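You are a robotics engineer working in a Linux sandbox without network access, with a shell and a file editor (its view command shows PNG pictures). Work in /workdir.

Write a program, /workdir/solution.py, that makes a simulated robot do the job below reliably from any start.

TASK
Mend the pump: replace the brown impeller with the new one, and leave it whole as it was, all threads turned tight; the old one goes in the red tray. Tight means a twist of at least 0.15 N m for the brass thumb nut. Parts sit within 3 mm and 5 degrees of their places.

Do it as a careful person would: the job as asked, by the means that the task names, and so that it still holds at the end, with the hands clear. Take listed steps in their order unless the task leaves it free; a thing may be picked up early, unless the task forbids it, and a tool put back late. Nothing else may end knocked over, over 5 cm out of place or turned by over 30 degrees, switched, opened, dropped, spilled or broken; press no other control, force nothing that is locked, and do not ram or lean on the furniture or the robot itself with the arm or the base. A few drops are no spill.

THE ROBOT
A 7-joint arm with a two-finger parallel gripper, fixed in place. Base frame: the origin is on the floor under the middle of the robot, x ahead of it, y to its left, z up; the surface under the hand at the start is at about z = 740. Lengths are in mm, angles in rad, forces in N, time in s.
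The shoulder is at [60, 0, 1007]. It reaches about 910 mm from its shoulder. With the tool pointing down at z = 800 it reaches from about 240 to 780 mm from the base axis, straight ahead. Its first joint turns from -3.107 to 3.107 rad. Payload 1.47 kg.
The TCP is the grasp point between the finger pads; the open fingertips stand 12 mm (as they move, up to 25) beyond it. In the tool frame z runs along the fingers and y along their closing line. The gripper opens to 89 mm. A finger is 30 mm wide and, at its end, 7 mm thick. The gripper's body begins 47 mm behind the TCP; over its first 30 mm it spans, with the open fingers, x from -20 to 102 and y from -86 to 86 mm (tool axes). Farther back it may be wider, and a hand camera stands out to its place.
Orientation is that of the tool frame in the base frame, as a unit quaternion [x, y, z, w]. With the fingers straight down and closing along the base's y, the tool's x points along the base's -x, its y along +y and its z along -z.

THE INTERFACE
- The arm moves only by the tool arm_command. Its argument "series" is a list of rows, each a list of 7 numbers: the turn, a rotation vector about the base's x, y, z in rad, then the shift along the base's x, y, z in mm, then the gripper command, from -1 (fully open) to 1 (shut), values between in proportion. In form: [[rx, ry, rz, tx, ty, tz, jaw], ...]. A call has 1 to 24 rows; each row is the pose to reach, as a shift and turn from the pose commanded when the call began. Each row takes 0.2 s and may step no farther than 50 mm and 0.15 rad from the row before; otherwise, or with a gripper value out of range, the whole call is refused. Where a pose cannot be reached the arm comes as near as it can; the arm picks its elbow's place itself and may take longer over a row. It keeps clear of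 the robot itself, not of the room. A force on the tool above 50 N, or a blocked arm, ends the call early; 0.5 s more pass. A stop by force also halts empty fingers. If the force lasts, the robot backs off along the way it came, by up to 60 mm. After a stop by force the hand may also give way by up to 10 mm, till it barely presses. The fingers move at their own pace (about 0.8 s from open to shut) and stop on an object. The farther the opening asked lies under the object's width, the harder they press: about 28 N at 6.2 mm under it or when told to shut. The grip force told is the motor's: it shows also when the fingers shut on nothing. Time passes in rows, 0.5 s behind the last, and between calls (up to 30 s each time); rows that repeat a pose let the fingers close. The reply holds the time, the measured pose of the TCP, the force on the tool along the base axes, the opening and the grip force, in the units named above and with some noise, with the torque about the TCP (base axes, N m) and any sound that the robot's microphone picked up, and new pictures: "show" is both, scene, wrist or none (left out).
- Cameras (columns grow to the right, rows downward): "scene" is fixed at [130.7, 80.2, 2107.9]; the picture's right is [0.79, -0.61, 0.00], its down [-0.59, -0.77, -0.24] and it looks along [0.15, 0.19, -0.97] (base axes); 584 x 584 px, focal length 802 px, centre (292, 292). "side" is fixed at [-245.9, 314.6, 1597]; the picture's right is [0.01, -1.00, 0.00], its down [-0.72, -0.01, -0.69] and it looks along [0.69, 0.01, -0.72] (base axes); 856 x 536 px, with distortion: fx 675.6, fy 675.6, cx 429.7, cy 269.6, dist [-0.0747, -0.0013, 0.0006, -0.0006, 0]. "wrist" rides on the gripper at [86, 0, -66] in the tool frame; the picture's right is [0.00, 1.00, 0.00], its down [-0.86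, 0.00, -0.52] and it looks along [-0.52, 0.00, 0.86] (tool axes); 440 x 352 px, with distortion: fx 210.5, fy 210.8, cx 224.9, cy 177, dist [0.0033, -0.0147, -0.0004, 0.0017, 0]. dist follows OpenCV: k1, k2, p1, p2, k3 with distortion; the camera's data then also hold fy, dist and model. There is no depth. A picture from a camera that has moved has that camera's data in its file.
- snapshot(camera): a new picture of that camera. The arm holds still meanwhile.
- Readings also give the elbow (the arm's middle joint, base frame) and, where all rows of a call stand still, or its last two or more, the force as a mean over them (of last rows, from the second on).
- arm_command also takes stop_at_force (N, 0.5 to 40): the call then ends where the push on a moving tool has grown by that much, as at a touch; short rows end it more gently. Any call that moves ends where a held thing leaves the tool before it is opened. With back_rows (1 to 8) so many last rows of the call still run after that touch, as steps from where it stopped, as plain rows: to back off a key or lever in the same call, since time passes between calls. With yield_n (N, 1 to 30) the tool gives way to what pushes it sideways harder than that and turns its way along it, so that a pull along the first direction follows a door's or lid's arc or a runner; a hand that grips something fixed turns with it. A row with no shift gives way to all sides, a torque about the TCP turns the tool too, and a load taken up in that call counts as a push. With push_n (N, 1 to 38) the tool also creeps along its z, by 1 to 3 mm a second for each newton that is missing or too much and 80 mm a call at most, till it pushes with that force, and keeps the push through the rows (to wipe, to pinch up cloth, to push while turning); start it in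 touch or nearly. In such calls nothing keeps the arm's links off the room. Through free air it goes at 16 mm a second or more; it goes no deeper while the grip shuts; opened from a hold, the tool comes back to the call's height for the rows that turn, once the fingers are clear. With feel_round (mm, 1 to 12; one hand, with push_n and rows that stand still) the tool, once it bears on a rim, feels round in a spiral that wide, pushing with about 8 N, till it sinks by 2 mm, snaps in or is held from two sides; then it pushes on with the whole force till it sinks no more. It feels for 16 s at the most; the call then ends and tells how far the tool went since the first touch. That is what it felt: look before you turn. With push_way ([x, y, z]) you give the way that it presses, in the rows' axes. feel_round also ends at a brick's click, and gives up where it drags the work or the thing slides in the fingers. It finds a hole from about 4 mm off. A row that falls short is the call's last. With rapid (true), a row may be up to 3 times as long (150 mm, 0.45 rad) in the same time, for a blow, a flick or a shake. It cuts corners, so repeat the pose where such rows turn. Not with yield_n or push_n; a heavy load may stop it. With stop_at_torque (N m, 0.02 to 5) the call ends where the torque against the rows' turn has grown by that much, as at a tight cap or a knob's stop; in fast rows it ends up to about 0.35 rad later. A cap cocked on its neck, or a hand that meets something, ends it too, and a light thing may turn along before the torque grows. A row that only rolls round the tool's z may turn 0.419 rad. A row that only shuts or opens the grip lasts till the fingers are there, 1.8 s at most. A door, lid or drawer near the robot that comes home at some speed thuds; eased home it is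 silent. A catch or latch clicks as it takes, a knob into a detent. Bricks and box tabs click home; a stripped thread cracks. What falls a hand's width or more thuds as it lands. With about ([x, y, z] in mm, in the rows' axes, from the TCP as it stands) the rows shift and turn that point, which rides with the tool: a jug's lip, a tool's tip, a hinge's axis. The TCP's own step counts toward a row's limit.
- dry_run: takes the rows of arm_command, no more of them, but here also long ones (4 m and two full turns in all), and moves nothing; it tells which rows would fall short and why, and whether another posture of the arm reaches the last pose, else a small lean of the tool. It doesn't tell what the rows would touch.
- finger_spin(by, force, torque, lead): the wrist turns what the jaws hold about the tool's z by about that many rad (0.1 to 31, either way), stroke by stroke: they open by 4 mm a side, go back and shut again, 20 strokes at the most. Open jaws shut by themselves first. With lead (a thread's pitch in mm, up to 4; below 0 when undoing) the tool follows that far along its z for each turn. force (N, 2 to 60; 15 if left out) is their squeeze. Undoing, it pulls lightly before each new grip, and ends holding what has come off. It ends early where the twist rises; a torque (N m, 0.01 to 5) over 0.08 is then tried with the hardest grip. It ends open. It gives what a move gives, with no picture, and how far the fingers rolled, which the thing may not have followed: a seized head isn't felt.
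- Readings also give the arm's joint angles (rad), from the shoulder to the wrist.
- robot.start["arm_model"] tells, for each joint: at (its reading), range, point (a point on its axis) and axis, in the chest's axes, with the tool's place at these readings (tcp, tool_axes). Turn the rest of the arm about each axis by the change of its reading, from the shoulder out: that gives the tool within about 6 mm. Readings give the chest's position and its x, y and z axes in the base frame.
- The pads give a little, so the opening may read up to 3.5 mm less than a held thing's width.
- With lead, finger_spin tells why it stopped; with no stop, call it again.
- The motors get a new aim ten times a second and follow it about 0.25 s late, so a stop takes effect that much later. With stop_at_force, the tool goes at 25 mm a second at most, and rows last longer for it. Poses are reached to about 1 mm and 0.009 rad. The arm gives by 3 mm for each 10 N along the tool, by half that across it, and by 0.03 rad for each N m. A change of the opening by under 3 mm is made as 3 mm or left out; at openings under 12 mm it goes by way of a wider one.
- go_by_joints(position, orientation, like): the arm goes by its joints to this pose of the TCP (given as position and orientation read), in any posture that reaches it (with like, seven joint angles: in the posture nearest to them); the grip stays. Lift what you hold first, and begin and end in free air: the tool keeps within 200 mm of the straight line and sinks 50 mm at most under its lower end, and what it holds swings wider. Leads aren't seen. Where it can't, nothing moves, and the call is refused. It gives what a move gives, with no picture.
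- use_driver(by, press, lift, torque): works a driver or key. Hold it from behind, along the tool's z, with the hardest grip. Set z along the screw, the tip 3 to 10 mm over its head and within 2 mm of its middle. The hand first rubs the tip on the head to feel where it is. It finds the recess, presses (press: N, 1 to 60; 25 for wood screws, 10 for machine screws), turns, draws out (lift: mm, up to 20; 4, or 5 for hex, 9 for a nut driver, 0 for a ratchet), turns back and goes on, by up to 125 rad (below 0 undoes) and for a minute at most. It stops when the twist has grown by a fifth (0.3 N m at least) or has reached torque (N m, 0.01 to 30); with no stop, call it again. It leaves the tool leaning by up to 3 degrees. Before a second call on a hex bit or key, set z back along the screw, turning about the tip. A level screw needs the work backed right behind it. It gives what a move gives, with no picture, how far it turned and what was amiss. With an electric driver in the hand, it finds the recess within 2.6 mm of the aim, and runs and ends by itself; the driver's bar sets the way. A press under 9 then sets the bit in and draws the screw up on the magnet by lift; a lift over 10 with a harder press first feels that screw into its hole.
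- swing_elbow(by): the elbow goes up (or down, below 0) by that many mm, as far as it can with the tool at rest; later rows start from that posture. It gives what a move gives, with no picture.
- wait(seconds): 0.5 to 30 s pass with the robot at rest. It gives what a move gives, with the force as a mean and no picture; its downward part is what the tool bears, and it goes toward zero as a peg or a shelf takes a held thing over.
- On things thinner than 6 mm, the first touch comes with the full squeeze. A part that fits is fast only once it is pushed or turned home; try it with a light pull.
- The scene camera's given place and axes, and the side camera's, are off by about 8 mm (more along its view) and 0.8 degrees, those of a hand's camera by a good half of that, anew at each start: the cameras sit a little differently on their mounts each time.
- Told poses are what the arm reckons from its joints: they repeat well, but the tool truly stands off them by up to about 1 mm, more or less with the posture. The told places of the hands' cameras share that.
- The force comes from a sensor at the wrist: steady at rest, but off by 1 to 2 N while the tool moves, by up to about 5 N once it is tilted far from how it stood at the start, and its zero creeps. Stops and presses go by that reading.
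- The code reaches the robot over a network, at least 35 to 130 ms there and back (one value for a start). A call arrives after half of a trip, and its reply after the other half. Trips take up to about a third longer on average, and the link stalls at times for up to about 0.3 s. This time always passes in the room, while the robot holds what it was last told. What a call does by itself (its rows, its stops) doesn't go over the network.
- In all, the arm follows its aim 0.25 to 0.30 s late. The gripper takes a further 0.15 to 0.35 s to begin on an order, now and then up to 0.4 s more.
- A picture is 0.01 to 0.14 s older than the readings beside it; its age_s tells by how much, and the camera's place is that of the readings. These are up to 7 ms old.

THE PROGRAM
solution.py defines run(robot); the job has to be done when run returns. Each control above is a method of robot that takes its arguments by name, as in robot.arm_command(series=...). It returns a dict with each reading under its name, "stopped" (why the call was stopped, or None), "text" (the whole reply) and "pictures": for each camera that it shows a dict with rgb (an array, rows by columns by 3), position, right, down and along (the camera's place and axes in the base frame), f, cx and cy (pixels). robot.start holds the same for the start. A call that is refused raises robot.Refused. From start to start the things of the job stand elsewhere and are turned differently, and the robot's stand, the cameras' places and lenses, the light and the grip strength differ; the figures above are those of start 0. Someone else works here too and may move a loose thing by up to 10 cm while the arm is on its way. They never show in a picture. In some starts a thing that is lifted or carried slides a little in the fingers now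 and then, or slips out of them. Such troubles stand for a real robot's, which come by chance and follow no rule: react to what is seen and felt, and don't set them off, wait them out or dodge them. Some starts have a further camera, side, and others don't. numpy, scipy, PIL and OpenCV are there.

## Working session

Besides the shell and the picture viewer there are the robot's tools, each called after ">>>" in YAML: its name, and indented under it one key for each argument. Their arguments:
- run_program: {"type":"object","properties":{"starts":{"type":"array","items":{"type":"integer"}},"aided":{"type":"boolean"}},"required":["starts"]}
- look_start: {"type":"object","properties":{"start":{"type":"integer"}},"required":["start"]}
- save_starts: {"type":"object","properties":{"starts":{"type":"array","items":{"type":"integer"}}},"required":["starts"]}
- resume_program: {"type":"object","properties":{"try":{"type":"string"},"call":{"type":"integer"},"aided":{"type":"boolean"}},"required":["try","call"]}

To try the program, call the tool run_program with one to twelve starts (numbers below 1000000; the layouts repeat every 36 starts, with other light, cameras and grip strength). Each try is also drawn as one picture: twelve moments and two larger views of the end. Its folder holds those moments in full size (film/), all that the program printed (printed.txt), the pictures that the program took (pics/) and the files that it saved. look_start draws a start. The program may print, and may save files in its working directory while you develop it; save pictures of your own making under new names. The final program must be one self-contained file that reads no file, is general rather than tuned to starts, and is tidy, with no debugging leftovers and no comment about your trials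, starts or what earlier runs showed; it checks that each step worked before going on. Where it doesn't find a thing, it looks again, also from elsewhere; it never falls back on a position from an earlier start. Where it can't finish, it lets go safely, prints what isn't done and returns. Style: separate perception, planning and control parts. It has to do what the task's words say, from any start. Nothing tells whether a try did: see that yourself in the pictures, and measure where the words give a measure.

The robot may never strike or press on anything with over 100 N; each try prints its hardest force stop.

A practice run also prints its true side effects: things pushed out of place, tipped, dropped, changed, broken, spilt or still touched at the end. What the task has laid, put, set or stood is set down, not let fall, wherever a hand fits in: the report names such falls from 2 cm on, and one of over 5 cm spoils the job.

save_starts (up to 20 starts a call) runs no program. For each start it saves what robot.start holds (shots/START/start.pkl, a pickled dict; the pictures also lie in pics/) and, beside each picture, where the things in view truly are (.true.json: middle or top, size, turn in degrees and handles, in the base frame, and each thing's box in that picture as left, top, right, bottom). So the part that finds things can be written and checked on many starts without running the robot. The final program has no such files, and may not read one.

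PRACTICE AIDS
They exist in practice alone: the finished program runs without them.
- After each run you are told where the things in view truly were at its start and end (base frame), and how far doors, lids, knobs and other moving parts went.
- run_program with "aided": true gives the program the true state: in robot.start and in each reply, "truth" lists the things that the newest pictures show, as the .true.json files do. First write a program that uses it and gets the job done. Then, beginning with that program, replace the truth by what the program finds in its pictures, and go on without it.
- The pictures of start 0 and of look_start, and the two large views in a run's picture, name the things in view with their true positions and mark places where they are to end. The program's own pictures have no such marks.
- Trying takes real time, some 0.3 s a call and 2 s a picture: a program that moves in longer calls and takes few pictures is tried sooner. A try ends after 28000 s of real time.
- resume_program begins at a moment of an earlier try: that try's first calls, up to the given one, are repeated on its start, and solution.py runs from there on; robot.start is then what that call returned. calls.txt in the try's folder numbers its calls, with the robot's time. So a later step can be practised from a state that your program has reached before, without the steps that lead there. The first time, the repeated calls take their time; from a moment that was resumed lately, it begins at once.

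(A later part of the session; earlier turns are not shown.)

View /workdir/runs/018_start11/film.png

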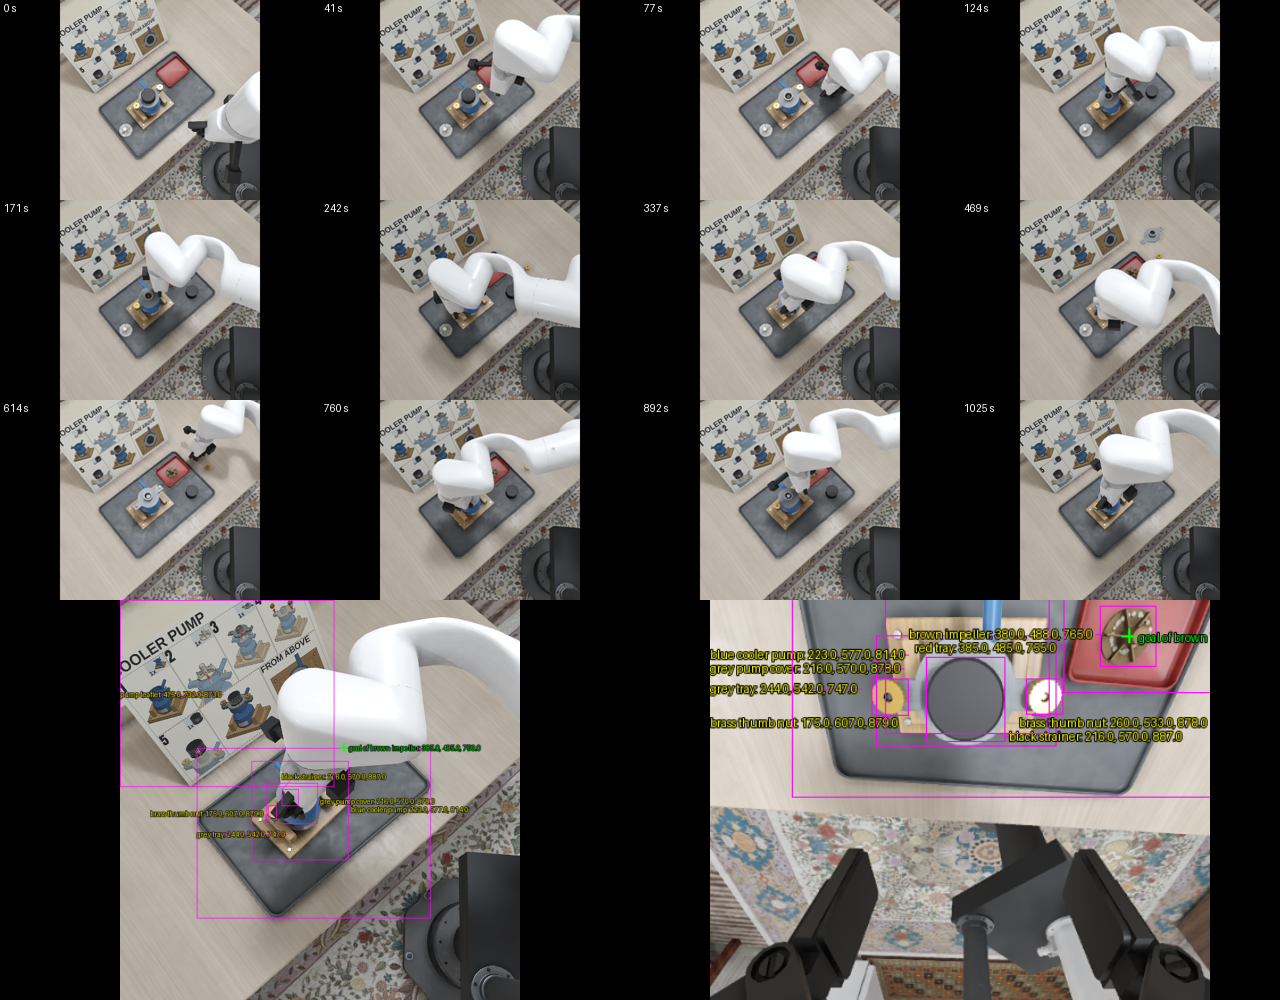

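```bash
cd /workdir && wc -l src/*.py && cat src/a_perception.py
```

```text
  452 src/a_perception.py
  130 src/b_planning.py
  631 src/c_control.py
 1213 total
"""Mend the pump: take it apart, swap the impeller and put it together again.

Lengths are in mm, angles in rad, forces in N. A pose is a 4 x 4 matrix. A thing's own
frame has its origin in the middle of its foot. The tool's `roll` is the compass
direction of its x axis, on which the hand camera sits.
"""
import re

import cv2
import numpy as np
from scipy.spatial.transform import Rotation


# ======================================================================================
# Geometry and the shapes of the things
# ======================================================================================

def pose(x=0.0, y=0.0, z=0.0, yaw=0.0):
    c, s = np.cos(yaw), np.sin(yaw)
    return np.array([[c, -s, 0, x], [s, c, 0, y], [0, 0, 1, z], [0, 0, 0, 1.0]])


def nudge(step):
    """The pose for a small step: three shifts, then a rotation vector."""
    out = pose(*step[:3])
    out[:3, :3] = Rotation.from_rotvec(step[3:]).as_matrix()
    return out


def apply(frame, points):
    return np.asarray(points, float) @ frame[:3, :3].T + frame[:3, 3]


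def yaw_of(frame):
    return np.arctan2(frame[1, 0], frame[0, 0])


def tilt_of(frame):
    return np.arccos(min(1.0, abs(frame[2, 2])))


def wrap(angle, period=2 * np.pi):
    return (angle + period / 2) % period - period / 2


def apart(a, b):
    """Level distance between two poses."""
    return np.linalg.norm(a[:2, 3] - b[:2, 3])


def arc(x, y, z, r, n, start=0.0, end=2 * np.pi):
    """Edge samples on a level arc, as rows of point and tangent."""
    a = start + (end - start) * (np.arange(n) + 0.5) / n
    return np.column_stack([x + r * np.cos(a), y + r * np.sin(a), z + 0 * a,
                            -np.sin(a), np.cos(a), 0 * a])


def line(a, b, n):
    a, b = np.array(a, float), np.array(b, float)
    t = (np.arange(n)[:, None] + 0.5) / n
    return np.hstack([a + t * (b - a), np.tile((b - a) / np.linalg.norm(b - a), (n, 1))])


def oblong(hx, hy, z, corner, n):
    """The straight sides of a level rectangle, less its corners."""
    sides = [line((corner - hx, s * hy, z), (hx - corner, s * hy, z), n) for s in (-1, 1)]
    ends = [line((s * hx, corner - hy, z), (s * hx, hy - corner, z), round(n * hy / hx))
            for s in (-1, 1)]
    return np.vstack(sides + ends)


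def ears(root, tip, half, z):
    """The outline of two ears that stand out along x."""
    parts = [line((s * tip, 2 - half, z), (s * tip, half - 2, z), 5) for s in (-1, 1)]
    parts += [line((s * root, t * half, z), (s * (tip - 2), t * half, z), 6)
              for s in (-1, 1) for t in (-1, 1)]
    return np.vstack(parts)


def cylinder(x, y, r, z0, z1):
    return 1, x, y, r, r, z0, z1


def block(x, y, hx, hy, z0, z1):
    return 0, x, y, hx, hy, z0, z1


class Shape:
    """Edges to fit, upright solids that hide and obstruct, and spots of known colour.

    `period` is the yaw after which the shape looks the same; 0 for a round one.
    """

    def __init__(self, edges, solids, spots, period):
        self.edges = np.vstack(edges)
        self.solids = np.array(solids, float)
        self.spots = [(colour, np.array(points, float)[:, :3]) for colour, points in spots]
        self.period = period
        self.height = self.solids[:, 6].max()

    def uncovered(self, points):
        return ~hidden(points, (0, 0, 1e4), pose(), self.solids)

    def carrying(self, other, at):
        """This shape with another one fixed to it at the offset `at`."""
        x, y, z = at
        return Shape([self.edges, other.edges + (x, y, z, 0, 0, 0)],
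                     np.vstack([self.solids, other.solids + (0, x, y, 0, 0, z, z)]),
                     self.spots + [(c, points + at) for c, points in other.spots], self.period)


def impeller_shape(colour):
    turns = np.arange(6) * np.pi / 3
    vanes = [line(*apply(pose(yaw=a), [(11, side, 11), (25, side, 11)]), 4)
             for a in turns for side in (-1.2, 1.2)]
    return Shape([arc(0, 0, 3.3, 27.2, 42), arc(0, 0, 30, 7.9, 16)] + vanes,
                 [cylinder(0, 0, 27, 0, 3.3), cylinder(0, 0, 8, 3.3, 31)],
                 [(colour, np.vstack([arc(0, 0, 4, 20, 9), arc(0, 0, 31, 3, 3)]))], np.pi / 3)


STUD_X, STUD_TOP, RIM_Z, COVER_THICK, SHAFT_TOP = 56.0, 136.0, 120.0, 5.0, 123.3

PUMP = Shape(
    [oblong(85.3, 60.2, 13.2, 4, 16), arc(0, 0, RIM_Z, 39.1, 40), arc(0, 0, RIM_Z, 31.7, 32),
     ears(43, 65.9, 9.9, RIM_Z)]
    + [arc(s * 73.3, t * 45.1, 18, 3.8, 6) for s in (-1, 1) for t in (-1, 1)],
    [block(0, 0, 85, 60, 0, 13), cylinder(0, 0, 44, 13, 92), cylinder(0, 0, 39, 92, RIM_Z),
     block(-55, 0, 9, 42, 13, 52), block(55, 0, 9, 42, 13, 52), block(22, 55, 7, 30, 100, 114),
     block(0, 0, 66, 10, 110, RIM_Z), cylinder(-STUD_X, 0, 3, RIM_Z, STUD_TOP),
     cylinder(STUD_X, 0, 3, RIM_Z, STUD_TOP)],
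    [("wood", oblong(78, 54, 13, 0, 5)), ("blue", line((22, 48, 114), (22, 78, 114), 4)),
     ("blue", arc(0, 0, RIM_Z, 35.5, 8))],
    2 * np.pi)
COVER = Shape(
    [arc(0, 0, 5, 39, 44), arc(0, 0, 24, 16.6, 20), arc(0, 0, 24, 11.7, 20), ears(43, 67, 11, 5),
     arc(-STUD_X, 0, 5, 3.6, 8), arc(STUD_X, 0, 5, 3.6, 8)],
    [cylinder(0, 0, 39, 0, 5), block(0, 0, 67, 11, 0, 5), cylinder(0, 0, 17, 5, 24)],
    [("grey", arc(0, 0, 5, 33, 10))], np.pi)
NUT = Shape([arc(0, 0, 15, 11.26, 28), arc(0, 0, 15, 2.75, 8), arc(0, 0, 0.5, 11.26, 20)],
            [cylinder(0, 0, 11.3, 0, 15)],
            [("brass", np.vstack([arc(0, 0, 15, 7.5, 6), arc(0, 0, 6, 10, 6)]))], 0)
STRAINER = Shape([arc(0, 0, 31, 25.8, 48), arc(0, 0, 0.5, 25.8, 48)], [cylinder(0, 0, 26, 0, 32)],
                 [("black", arc(0, 0, 32, 18, 8))], 0)
OLD_IMPELLER, NEW_IMPELLER = impeller_shape("brown"), impeller_shape("white")
RED_TRAY = Shape(
    [oblong(65, 50, 18, 14, 14), oblong(61, 46, 18, 14, 14)],
    [block(0, 0, 65, 50, 0, 4)] + [block(s * 63, 0, 2, 50, 4, 18) for s in (-1, 1)]
    + [block(0, s * 48, 65, 2, 4, 18) for s in (-1, 1)],
    [("red", np.vstack([oblong(56, 41, 10, 0, 5), oblong(35, 22, 4, 0, 3)]))], np.pi)


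def fingertip(gap):
    """How far the fingertips stand beyond the TCP at this opening."""
    return float(np.interp(gap, (0, 23, 36, 52, 70, 89), (25, 25.1, 24.8, 22.9, 18.5, 12)))


def finger_solids(gap):
    """The fingers as solids in the tool's frame."""
    tip, inner = fingertip(gap), gap / 2
    return np.array([solid for s in (-1, 1) for solid in (
        block(0, s * (inner + 4), 16, 5, tip - 45, tip + 1),
        block(0, s * (inner + 10), 18, 10, tip - 55, tip - 18),
        block(0, s * (inner + 25), 18, 25, -70, tip - 42))])


# ======================================================================================
# Perception
# ======================================================================================

def ramp(value, low, high):
    return np.clip((value - low) / (high - low), 0, 1)


def hidden(points, eye, frame, solids):
    """Which points the solids, standing in `frame`, hide from the eye."""
    back = np.linalg.inv(frame)
    start = apply(back, points)[:, None]
    way = apply(back, eye) - start
    way = np.where(np.abs(way) < 1e-6, 1e-6, way)
    middle = np.column_stack([solids[:, 1:3], solids[:, 5:].mean(1)])
    half = np.column_stack([solids[:, 3:5], (solids[:, 6] - solids[:, 5]) / 2]) - 0.4
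    t0, t1 = (middle - half - start) / way, (middle + half - start) / way
    enter = np.maximum(np.minimum(t0, t1).max(2), 1.5 / np.linalg.norm(way, axis=2))
    leave = np.minimum(np.maximum(t0, t1).min(2), 1)
    offset, flat = (start - middle)[..., :2], way[..., :2]
    nearest = np.clip(-(offset * flat).sum(2) / (flat ** 2).sum(2), enter, leave)
    in_circle = np.linalg.norm(offset + nearest[..., None] * flat, axis=2) < half[:, 0]
    return ((enter < leave) & (in_circle | (solids[:, 0] == 0))).any(1)


class View:
    """One picture with its camera. `mount` corrects the told place of the camera."""

    def __init__(self, picture, mount=None, tool=None, gap=None):
        axes = np.column_stack([picture["right"], picture["down"], picture["along"]])
        self.told = pose(*picture["position"])
        self.told[:3, :3] = Rotation.from_matrix(axes).as_matrix()
        self.mount = pose() if mount is None else mount
        self.focal = np.array([picture["f"], picture.get("fy", picture["f"])])
        self.centre = np.array([picture["cx"], picture["cy"]])
        self.lens = np.array(picture.get("dist", np.zeros(5)), float)
        self.tool, self.gap = tool, gap
        self.image = cv2.GaussianBlur(np.asarray(picture["rgb"], np.float32), (0, 0), 0.7)
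        self.bright = np.percentile(self.image.mean(2), 90)
        self.slope = [cv2.Sobel(self.image, -1, dx, 1 - dx, scale=25 / self.bright)
                      for dx in (1, 0)]
        self.colours = self._colours()

    def _colours(self):
        r, g, b = np.moveaxis(cv2.GaussianBlur(self.image, (0, 0), 1), 2, 0)
        total = r + g + b + 15
        light, yellow = (r + g + b) / (3 * self.bright), (g - b) / total
        red, blue = (r - 2 * g + b) / total, (b - r) / total
        plain = ramp(np.abs(blue), 0.13, 0.09)
        warm = ramp(red, 0.1, 0.05) * ramp(-blue, 0.03, 0.07)
        return {"blue": ramp(blue, 0.1, 0.16), "red": ramp(red, 0.05, 0.11),
                "wood": warm * ramp(yellow, 0.025, 0.05),
                "brass": np.maximum(warm * ramp(yellow, 0.06, 0.12), 0.6 * ramp(light, 1.05, 1.15)),
                "brown": warm * ramp(yellow, 0.025, 0.05) * ramp(light, 0.9, 0.7),
                "black": plain * ramp(light, 0.65, 0.45), "white": plain * ramp(light, 0.45, 0.7),
                "grey": plain * ramp(light, 0.3, 0.45) * ramp(-blue, 0.05, 0.01)}

    @property
    def camera(self):
        return self.told @ self.mount

    def project(self, points, mount=None):
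        camera = self.camera if mount is None else self.told @ mount
        local = (points - camera[:3, 3]) @ camera[:3, :3]
        depth = np.maximum(local[..., 2], 1.0)
        x, y = (np.clip(local[..., i] / depth, -1.6, 1.6) for i in (0, 1))
        k1, k2, p1, p2, k3 = self.lens
        r2 = x * x + y * y
        swell = 1 + r2 * (k1 + r2 * (k2 + r2 * k3))
        return np.stack([x * swell + 2 * p1 * x * y + p2 * (r2 + 2 * x * x),
                         y * swell + 2 * p2 * x * y + p1 * (r2 + 2 * y * y)],
                        -1) * self.focal + self.centre

    def inside(self, pixels, border=3):
        high = np.array(self.image.shape[1::-1]) - 1 - border
        return ((pixels >= border) & (pixels <= high)).all(-1)

    def read(self, layer, pixels, *more):
        """The values of an image layer at these pixels, 0 outside the picture."""
        col = np.clip(np.rint(pixels[..., 0]), 0, layer.shape[1] - 1).astype(int)
        row = np.clip(np.rint(pixels[..., 1]), 0, layer.shape[0] - 1).astype(int)
        return layer[(row, col) + more] * self.inside(pixels, 0)

    def shows(self, points, others):
        """Which points are in the picture and not behind the fingers or the other things."""
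        seen = self.inside(self.project(points))
        fingers = [] if self.tool is None else [(self.tool, finger_solids(self.gap))]
        for frame, solids in [*others, *fingers]:
            seen &= ~hidden(points, self.camera[:3, 3], frame, solids)
        return seen

    def normals(self, points, tangents):
        pixels = self.project(points)
        along = self.project(points + tangents) - pixels
        along /= np.linalg.norm(along, axis=-1, keepdims=True) + 1e-9
        return pixels, along[..., ::-1] * (-1, 1)

    def find_edges(self, pixels, normals, reach):
        """How far along each normal the best edge lies, and how strong it is."""
        if len(pixels) == 0:
            return np.zeros(0), np.zeros(0)
        steps = 0.5 * np.arange(-int(2 * reach) - 1, int(2 * reach) + 2)
        grid = (pixels[:, None] + steps[:, None] * normals[:, None]).astype(np.float32)
        gx, gy = (cv2.remap(s, grid, None, cv2.INTER_CUBIC) for s in self.slope)
        nx, ny = normals[:, 0, None, None], normals[:, 1, None, None]
        across = np.linalg.norm(gx * nx + gy * ny, axis=2)
        clean = across - np.linalg.norm(gy * nx - gx * ny, axis=2)
        before, here, after = across[:, :-2], across[:, 1:-1], across[:, 2:]
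        strength = np.maximum(clean[:, 1:-1], 0) * (here >= before) * (here >= after)
        best = (np.sqrt(strength) * np.exp(-0.5 * (steps[1:-1] / reach) ** 2)).argmax(1)
        pick = np.arange(len(best)), best
        bend = np.minimum(before[pick] - 2 * here[pick] + after[pick], -1e-6)
        between = np.clip(0.25 * (before[pick] - after[pick]) / bend, -0.25, 0.25)
        return steps[best + 1] + between, strength[pick]

    def edge_layers(self, slack):
        """For each of eight directions, how clear an edge lies within `slack` pixels."""
        gx, gy = self.slope
        xx, yy, xy = (gx * gx).sum(2), (gy * gy).sum(2), (gx * gy).sum(2)
        facing, strength = 0.5 * np.arctan2(2 * xy, xx - yy), ramp(np.sqrt(xx + yy), 3, 12)
        disc = cv2.getStructuringElement(cv2.MORPH_ELLIPSE, (2 * slack + 1,) * 2)
        return np.dstack([cv2.dilate((strength * np.cos(facing - k * np.pi / 8) ** 10)
                                     .astype(np.float32), disc) for k in range(8)])


class Sighting:
    """Where a shape was fitted, and how well the pictures bear that out (0 to 1)."""

    def __init__(self, frame, edges, colour, shown):
        self.frame, self.edges, self.colour, self.shown = frame, edges, colour, shown
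        self.score = edges * (0.4 + 0.6 * colour) * ramp(shown, 0.1, 0.3)


def visible_edges(view, shape, frame, others):
    points = apply(frame, shape.edges[:, :3])
    seen = view.shows(points, [(frame, shape.solids), *others])
    own = shape.edges[seen]
    return (own[:, :3], *view.normals(points[seen], own[:, 3:] @ frame[:3, :3].T))


def judge(views, shape, frame, others):
    """How much of the shape's outline and colour the pictures show at this pose."""
    hits, tints = [], []
    for view in views:
        _, pixels, normals = visible_edges(view, shape, frame, others)
        offset, strength = view.find_edges(pixels, normals, 2)
        hits.append(ramp(np.abs(offset), 1.5, 0.8) * ramp(strength, 1, 4))
        for colour, spots in shape.spots:
            points = apply(frame, spots)
            points = points[view.shows(points, [(frame, shape.solids), *others])]
            if len(points):
                tints.append(view.read(view.colours[colour], view.project(points)).mean())
    hits = np.concatenate(hits)
    return Sighting(frame, hits.sum() / max(len(hits), 1), np.mean(tints or [0.0]),
                    len(hits) / (len(views) * len(shape.edges)))


def match_edges(view, shape, frame, others, reach):
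    """Pairs the shape's visible edge points with the edges that the picture shows."""
    own, pixels, normals = visible_edges(view, shape, frame, others)
    offset, strength = view.find_edges(pixels, normals, reach)
    return own, pixels + offset[:, None] * normals, normals, ramp(strength, 1, 12)


def adjust(x, place, views, matches, scale):
    """Robust least squares over x, which a unit prior holds near zero.

    `place(x)` gives the shape's pose and the cameras' mount (None: as the views have it).
    """
    def misfit(x):
        frame, mount = place(x)
        return np.concatenate([
            ((view.project(apply(frame, own), mount) - found) * normals).sum(1)
            for view, (own, found, normals, _) in zip(views, matches)])

    trust = np.concatenate([match[3] for match in matches]) / max(1.0, scale) ** 2
    for _ in range(5):
        error = misfit(x)
        slope = np.column_stack([(misfit(x + 1e-3 * e) - error) / 1e-3 for e in np.eye(len(x))])
        weighted = slope.T * trust / (1 + (error / scale) ** 2)
        x = x - np.linalg.solve(weighted @ slope + np.eye(len(x)), weighted @ error + x)
    return x


def fit(views, shape, frame, play, others=(), reaches=(5, 3, 2, 1.5), pivot=None):
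    """Moves a shape's edges onto those in the pictures.

    `play` tells how far each shift and turn is expected to be off, in the axes of
    `pivot` (the shape's own if left out); 0 holds it fixed.
    """
    pivot = frame if pivot is None else pivot
    basis, rest = np.diag(play)[:, np.asarray(play) > 0], np.linalg.inv(pivot) @ frame

    def place(x):
        return pivot @ nudge(basis @ x) @ rest, None

    x = np.zeros(basis.shape[1])
    for reach in reaches:
        matches = [match_edges(view, shape, place(x)[0], others, reach) for view in views]
        x = adjust(x, place, views, matches, reach / 4)
    return judge(views, shape, place(x)[0], others)


def calibrate(views, shape, frames, height):
    """Fits the hand camera's mount and the pose of one upright shape at a known height.

    `frames` are the poses that fit each view alone. The views keep the new mount.
    """
    start = pose(*np.mean([frame[:2, 3] for frame in frames], 0), height, yaw_of(frames[0]))

    def place(x):
        return (start @ pose(20 * x[0], 20 * x[1], 0, 0.1 * x[2]),
                nudge(x[3:] * (6, 6, 6, 0.01, 0.01, 0.01)))

    for view in views:
        view.mount = pose()
    x = np.zeros(9)
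    matches = [match_edges(view, shape, frame, (), 2) for view, frame in zip(views, frames)]
    for scale in (20, 3, 1, 0.5, 0.4, 0.4):
        x = adjust(x, place, views, matches, scale)
        frame, mount = place(x)
        if scale <= 1:
            for view in views:
                view.mount = mount
            matches = [match_edges(view, shape, frame, (), 4 * scale) for view in views]
    return mount, min((judge([view], shape, frame, ()) for view in views), key=lambda s: s.edges)


def sliding(shape, shift=20.0, rise=0.0, turn=0.2):
    """The play of a thing that stands upright."""
    return np.array([shift, shift, rise, 0, 0, turn if shape.period else 0])


def search(view, shape, around, radius, others=(), rise=0.0, keep=4):
    """Sightings of an upright shape within `radius` of a pose, the best first."""
    scale = view.focal[0] / np.linalg.norm(view.camera[:3, 3] - around[:3, 3])
    step = max(2.0, 2.5 / scale)
    axis = np.arange(-radius, radius + step, step)
    places = np.stack(np.meshgrid(axis, axis, [0.0]), -1).reshape(-1, 3)
    places = places[np.linalg.norm(places, axis=1) <= radius] + around[:3, 3]
    places = places[view.inside(view.project(places + (0, 0, shape.height / 2)), 0)]
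    edges = shape.edges[shape.uncovered(shape.edges[:, :3]) & (shape.edges[:, 2] > 1)]
    tints = [(colour, spots) for colour, spots in shape.spots if shape.uncovered(spots).any()]
    edges = edges[::max(1, len(edges) // 60)]
    span = np.linalg.norm(edges[:, :2], axis=1).mean()
    turns = max(1, int(np.ceil(shape.period * span / (2.5 * step))))
    layers, found = view.edge_layers(2), []
    for yaw in yaw_of(around) + wrap(np.arange(turns) * shape.period / turns, shape.period or 1):
        turn = pose(yaw=yaw)
        likely, tint = np.arange(len(places)), np.zeros(len(places))
        for k, (colour, spots) in enumerate(tints):
            pixels = view.project(places[likely, None] + apply(turn, spots))
            tint[likely] += view.read(view.colours[colour], pixels).mean(1) / len(tints)
            likely = likely[tint[likely] > 0.3 * (k + 1) / len(tints)]
        pixels, normals = view.normals(places[likely, None] + apply(turn, edges[:, :3]),
                                       apply(turn, edges[:, 3:]))
        facing = np.rint(np.arctan2(normals[..., 1], normals[..., 0]) * 8 / np.pi).astype(int) % 8
        score = view.read(layers, pixels, facing).mean(1) * (0.4 + 0.6 * tint[likely])
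        found += [(score[k], *places[likely[k]], yaw) for k in np.argsort(-score)[:40]]
    starts = []
    for _, *place in sorted(found, reverse=True):
        start = pose(*place)
        if len(starts) < keep and all(apart(start, other) > 2.5 * step
                                      or abs(wrap(place[3] - yaw_of(other))) > 2
                                      for other in starts):
            starts.append(start)
    fits = [fit([view], shape, start, sliding(shape, rise=rise), others, (4, 2.5, 1.5))
            for start in starts]
    return sorted(fits, key=lambda sighting: -sighting.score)


def bare_ground(views, around, others, cell=4.0, span=480.0):
    """Points on the level of a pose, each with the radius of plain surface around it."""
    axis = np.arange(-span, span + cell, cell)
    points = np.stack(np.meshgrid(axis, axis, [0.0]), -1).reshape(-1, 3) + around[:3, 3]
    plain, marked = np.zeros(len(points)), np.zeros(len(points), bool)
    for view in views:
        steep = np.flatnonzero(np.linalg.norm(points - view.camera[:3, 3], axis=1)
                               < 1.7 * (view.camera[2, 3] - around[2, 3]))
        seen = steep[view.shows(points[steep], others)]
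        slope = np.sqrt(sum((cv2.GaussianBlur(s, (0, 0), 1) ** 2).sum(2) for s in view.slope))
        rough = (slope > 7) | (view.image.mean(2) < 0.25 * view.bright)
        rough = cv2.dilate(rough.astype(np.uint8), np.ones((3, 3))) > 0
        plain[seen] += 1
        marked[seen] |= view.read(rough, view.project(points[seen]))
    free = np.pad(((plain >= 2) & ~marked).reshape(len(axis), -1), 1).astype(np.uint8)
    return points, cell * cv2.distanceTransform(free, cv2.DIST_L2, 5)[1:-1, 1:-1].ravel()
```

```bash
cd /workdir && cat src/b_planning.py && cat dev/build.sh dev/harness.py dev/tr.sh
```

```text
# ======================================================================================
# Planning
# ======================================================================================

SHOULDER = np.array([60.0, 0.0, 1007.0])
WORKTOP = 743.0
ROLL_LIMIT = 2.7


def bearing(frame):
    """The compass direction from the shoulder to a pose."""
    return np.arctan2(frame[1, 3] - SHOULDER[1], frame[0, 3] - SHOULDER[0])


def twist(tool):
    """The tool's roll, counted from the direction in which the arm reaches."""
    return wrap(yaw_of(tool) - bearing(tool))


def tool_pose(point, roll):
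    return pose(*point, roll) @ np.diag([1.0, -1.0, -1.0, 1.0])


def tool_over(frame, height, roll):
    return tool_pose(frame[:3, 3] + (0, 0, height), roll)


def raised(frame, height):
    return pose(z=height) @ frame


def spare_reach(tool):
    """How much farther out the arm could hold the tool in this attitude."""
    wrist = tool[:3, 3] - 247 * tool[:3, 2] - SHOULDER
    return 76 + np.sqrt(max(649 ** 2 - wrist[2] ** 2, 0)) - np.linalg.norm(wrist[:2])


def drawn_in(tool, spare=8.0):
    """The pose itself, or the nearest one on the way to the shoulder that is in reach."""
    short = max(0.0, spare - spare_reach(tool))
    return pose(*(-short * np.array([np.cos(bearing(tool)), np.sin(bearing(tool))]))) @ tool


def leaned(tool, spare=8.0):
    """The pose with its fingers leaning outward by as much as it takes to reach it."""
    out, axis = tool.copy(), np.array([np.sin(bearing(tool)), -np.cos(bearing(tool)), 0])
    for angle in np.arange(0, 0.5, 0.02):
        out[:3, :3] = Rotation.from_rotvec(angle * axis).as_matrix() @ tool[:3, :3]
        if spare_reach(out) >= spare:
            break
    return out


def glide(start, end, step):
    """Poses from start to end, one a row. The roll keeps away from the wrist's stop."""
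    swing = twist(end) - twist(start) + wrap(bearing(end) - bearing(start))
    rest = Rotation.from_matrix((pose(yaw=-swing) @ end)[:3, :3] @ start[:3, :3].T).as_rotvec()
    shift = end[:3, 3] - start[:3, 3]
    rows = np.ceil(max(np.linalg.norm(shift) / step, (abs(swing) + np.linalg.norm(rest)) / 0.14, 1))
    path = []
    for t in np.arange(1, rows + 1) / rows:
        frame = pose(*(start[:3, 3] + t * shift), t * swing)
        frame[:3, :3] = frame[:3, :3] @ Rotation.from_rotvec(t * rest).as_matrix() @ start[:3, :3]
        path.append(frame)
    return path


def route(start, end, height, step):
    """Up to the given height, across and down, pausing at the corners."""
    path, here = [], start
    for corner in (start, end):
        above = drawn_in(raised(corner, max(0.0, height - corner[2, 3])))
        if np.abs(above - here).max() > 0.01:
            path += glide(here, above, step) + [above]
            here = above
    return path + glide(here, end, step)


def outline(frame, solids):
    """Points along the upper edges of solids."""
    return apply(frame, np.vstack([
        (arc(0, 0, top, hx, 24) if is_round else oblong(hx, hy, top, 0, int(hx / 4) + 2))[:, :3]
        + (x, y, 0) for is_round, x, y, hx, hy, _, top in solids]))


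def clearance(tool, gap, obstacles):
    """How near the hand comes to the obstacle points on its way down to this pose."""
    x, y, z = apply(np.linalg.inv(tool), obstacles).T
    hand = [(-15, 15, gap / 2 + 8, fingertip(gap)), (-18, 18, gap / 2 + 19, fingertip(gap) - 18),
            (-18, 18, gap / 2 + 48, -18), (-24, 24, 58, -44), (-32, 32, 58, -75),
            (0, 104, 22, -46), (-60, 0, 22, -68), (-45, 45, 45, -125)]
    return min(np.sqrt(np.maximum(np.maximum(back - x, x - front), 0) ** 2
                       + np.maximum(np.abs(y) - half, 0) ** 2 + np.maximum(z - tip, 0) ** 2).min()
               for back, front, half, tip in hand)


def choose_roll(frame, height, gap, obstacles, rolls):
    """The first of the rolls that leaves the hand room over a pose, else the roomiest."""
    tools = [tool_over(frame, height, roll) for roll in rolls]
    tools = [tool for tool in tools if abs(twist(tool)) < ROLL_LIMIT]
    return yaw_of(max(tools, key=lambda tool: min(clearance(tool, gap, obstacles), 25)))


def rolls_near(roll):
    return [roll + 0.2 * k for k in sorted(range(-15, 16), key=abs)]


def choose_parking(ground, part, roll, near, obstacles):
    """A bare spot close to `near` where the part and the hand have room."""
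    points, room = ground
    low = obstacles[:, :2]
    for point in sorted(points[room > part.radius + 22],
                        key=lambda p: np.linalg.norm(p[:2] - near[:2, 3]))[::3]:
        tool = tool_pose(point + (0, 0, part.grip_height), roll)
        if (spare_reach(tool) > 55 and abs(twist(tool)) < ROLL_LIMIT
                and np.linalg.norm(low - point[:2], axis=1).min() > part.radius + 40
                and clearance(tool, part.open_gap, obstacles) > 30):
            return point
    return None


def survey_poses(around, height):
    """Places from which the hand camera looks over the worktop on both sides of a pose."""
    ahead = bearing(around)
    frame = pose(*around[:2, 3], height, ahead)
    return [drawn_in(tool_pose(apply(frame, (out, side, 0)), ahead + turn), 15)
            for out, side, turn in ((-70, 90, -1.3), (-110, -30, 0), (-80, -150, 0.9),
                                    (-50, -250, 1.5), (-120, -330, 0.6))]
#!/bin/bash
# build.sh final | build.sh dev [stop_step] [resume_dir resume_step] ; EXTRA=file appends an experiment
cd /workdir
cat src/a_perception.py src/b_planning.py src/c_control.py > dev/sol.py
if [ "$1" = final ]; then cp dev/sol.py solution.py; else
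 R=None; [ -n "$3" ] && R="('$3',$4)"
 { cat dev/sol.py; [ -n "$EXTRA" ] && cat $EXTRA; echo; echo "_RESUME=$R; _STOP=${2:-99}"; cat dev/harness.py; } > solution.py
 [ -n "$3" ] && grep "== STEP $4 " runs/$3/trace.txt
fi
python3 -c "import ast;ast.parse(open('/workdir/solution.py').read())" && wc -l dev/sol.py


# ================= DEV HARNESS (not part of the final program) =================
import pickle as _pk, time as _time, sys as _sys, traceback as _tb, os as _os
np.set_printoptions(precision=2, suppress=True, linewidth=250)
_T=open('trace.txt','w'); _LOG=[]; _N=[0]; _TRUTH={}; _t0=_time.time()
def _tr(*a): print(*a,file=_T); _T.flush()
def _stack():
    f=_sys._getframe(2); out=[]
    while f:
        n=f.f_code.co_name
        if not n.startswith(('_','<')) and n not in('run','attempt','follow','call','wrapped','main') and f.f_code.co_filename==_stack.__code__.co_filename: out.append(n)
        f=f.f_back
    return '.'.join(out[::-1][-3:])
class _Robot:
    def __init__(s,r): s._r=r; s.start=r.start; s.Refused=r.Refused; s.last=r.start
    def __getattr__(s,name):
        fn=getattr(s._r,name)
        def call(**kw):
            where=_stack()
            try: o=fn(**kw)
            except s.Refused as e: _tr('REFUSED',name,where,e,kw); raise
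            _N[0]+=1
            for x in (o.get('truth') or []): _TRUTH.setdefault(x['name'],[]); _TRUTH[x['name']]=[y for y in o['truth'] if y['name']==x['name']]
            if name=='snapshot':
                _LOG.append((_N[0],where,{**s.last,**o})); _tr(_N[0],where,'PIC',len(_LOG)-1); return o
            s.last=o
            R=Rotation.from_quat(o['orientation']).as_matrix(); q=o['joint angles']
            ex=[l for l in o['text'].split('\n') if l and not l.startswith(('clock','position','orientation','ft_force','wrist_torque','finger_','joint','elbow','chest','stopped'))]
            op={k:v for k,v in kw.items() if k not in('series','position','orientation','like')}
            _tr(_N[0],where,f"t={o['clock']:.1f} n={len(kw.get('series',[]))} p={o['position']} r={np.degrees(np.arctan2(R[1,0],R[0,0])):.1f} tl={np.degrees(np.arccos(min(1,-R[2,2]))):.1f} F={o['ft_force']} Tz={o['wrist_torque'][2]} g={o['finger_gap']}/{o['finger_force']} q={q[0]:.2f},{q[2]:.2f},{q[6]:.2f}".replace(', ',','),op or '',('STOP '+o['stopped'][:110]) if o['stopped'] else '',' | '.join(ex).replace('mean force: ','m')[:200])
            return o
        return call
def _S(s): return 'None' if s is None else f'{s.frame[:3,3]} yaw={np.degrees(yaw_of(s.frame)):.1f} tilt={np.degrees(tilt_of(s.frame)):.1f} e={s.edges:.2f} c={s.colour:.2f} sh={s.shown:.2f} S={s.score:.2f}'
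_fit=fit
def fit(views,shape,frame,play,*a,**k):
    r=_fit(views,shape,frame,play,*a,**k); n=_sys._getframe(1).f_code.co_name
    if n not in('<listcomp>','search','spot'): _tr('     fit',n,_S(r),'d',r.frame[:3,3]-frame[:3,3]); _FITS.append((len(_LOG)-1,n,shape,r.frame,views[-1].mount))
    return r
_FITS=[]
def _wrap(cls,name,show):
    f=getattr(cls,name,None)
    if f is None: return
    def wrapped(self,*a,**k):
        r=f(self,*a,**k); show(self,r,*a); return r
    setattr(cls,name,wrapped)
def _spot(b,r,thing,view,*a):
    _tr('     spot',thing.name,_S(r),'' if r is None or thing.frame is None else f'd={apart(r.frame,thing.frame):.1f}')
    if r is not None: _FITS.append((len(_LOG)-1,'spot',b.shape_of(thing),r.frame,view.mount))
_wrap(Bench,'spot',_spot)
_wrap(Bench,'calibrate',lambda b,r:_tr('     mount',b.mount[:3,3],np.degrees(Rotation.from_matrix(b.mount[:3,:3]).as_rotvec()),'pump',b.pump.frame[:3,3],np.degrees(yaw_of(b.pump.frame))))
_wrap(Bench,'measure_held',lambda b,r,p,*a:_tr('     in_hand',p.name,p.in_hand[:3,3],round(np.degrees(yaw_of(p.in_hand)),2),round(np.degrees(tilt_of(p.in_hand)),2)))
_wrap(Repair,'grasp',lambda b,r,p,*a:_tr('     grasped',p.name,p.in_hand[:3,3],round(np.degrees(yaw_of(p.in_hand)),2)))
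_wrap(Repair,'above_seat',lambda b,r,p:_tr('     above_seat',p.name,round(r,2),(b.arm.tool@p.in_hand)[:2,3]-b.bench.seat_of(p)[:2,3]))
_print=print
def print(*a,**k):
    _print(*a,**k)
    if 'file' not in k: _tr('PRINT',*a)
_attempt=Repair.attempt
def _att(self,name,*a):
    names=[s[0] for s in self.steps()]; k=names.index(name) if name in names else 99
    if _RESUME and k<_RESUME[1]: return True
    if k>=_STOP and k!=99: raise SystemExit
    r=self.arm.robot; self.arm.robot=None
    import copy
    def dump(o):
        return {k:v for k,v in o.__dict__.items() if k not in('arm','bench','robot','shape','parts','nuts','pump','tray','strainer','cover','old','new')}
    b=self.bench
    _pk.dump((_N[0],dump(self),dump(self.arm),dump(b),[dump(t) for t in (b.pump,b.tray,*b.parts)]),open(f'ck{k}.pkl','wb')); self.arm.robot=r
    _tr(f'===== STEP {k} {name} after call {_N[0]} real {_time.time()-_t0:.0f}s')
    return _attempt(self,name,*a)
Repair.attempt=_att
_init=Repair.__init__
def _ini(self,robot):
    _init(self,robot)
    if _RESUME:
        n,a,b,c,ts=_pk.load(open(f'/workdir/runs/{_RESUME[0]}/ck{_RESUME[1]}.pkl','rb')); _N[0]=n
        self.__dict__.update(a); self.arm.__dict__.update(b); self.bench.__dict__.update(c)
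        for t,d in zip((self.bench.pump,self.bench.tray,*self.bench.parts),ts): t.__dict__.update(d)
Repair.__init__=_ini
_run=run
def run(robot):
    r=_Robot(robot)
    try: _run(r)
    except SystemExit: pass
    except Exception: _tr(_tb.format_exc()); _print(_tb.format_exc()[-900:])
    _tr('END',_N[0],f'real {_time.time()-_t0:.0f}s')
    _pk.dump((_LOG,[(i,n,s.__dict__,f,m) for i,n,s,f,m in _FITS]),open('log.pkl','wb'))
#!/bin/bash
# tr.sh run from_step to_step : compact trace
awk -v a="$2" -v b="${3:-$2}" '/^===== STEP/{s=$3} s>=a && s<=b' runs/$1/trace.txt | sed 's/STOP stopped in row \([0-9]*\): the force on the tool changed.*asked; th/STOP\1 /; s/ q=[^ ]*//; s/stop_at_force/saf/; s/stop_at_torque/sat/; s/ tl=0\.[0-5]//; s/  */ /g; s/^\([0-9]*\) [a-z_]*\.\([a-z_]*\.[a-z_]*\)/\1 \2/; s/, /,/g; s/'"'"'//g' | cut -c1-${W:-200}
```

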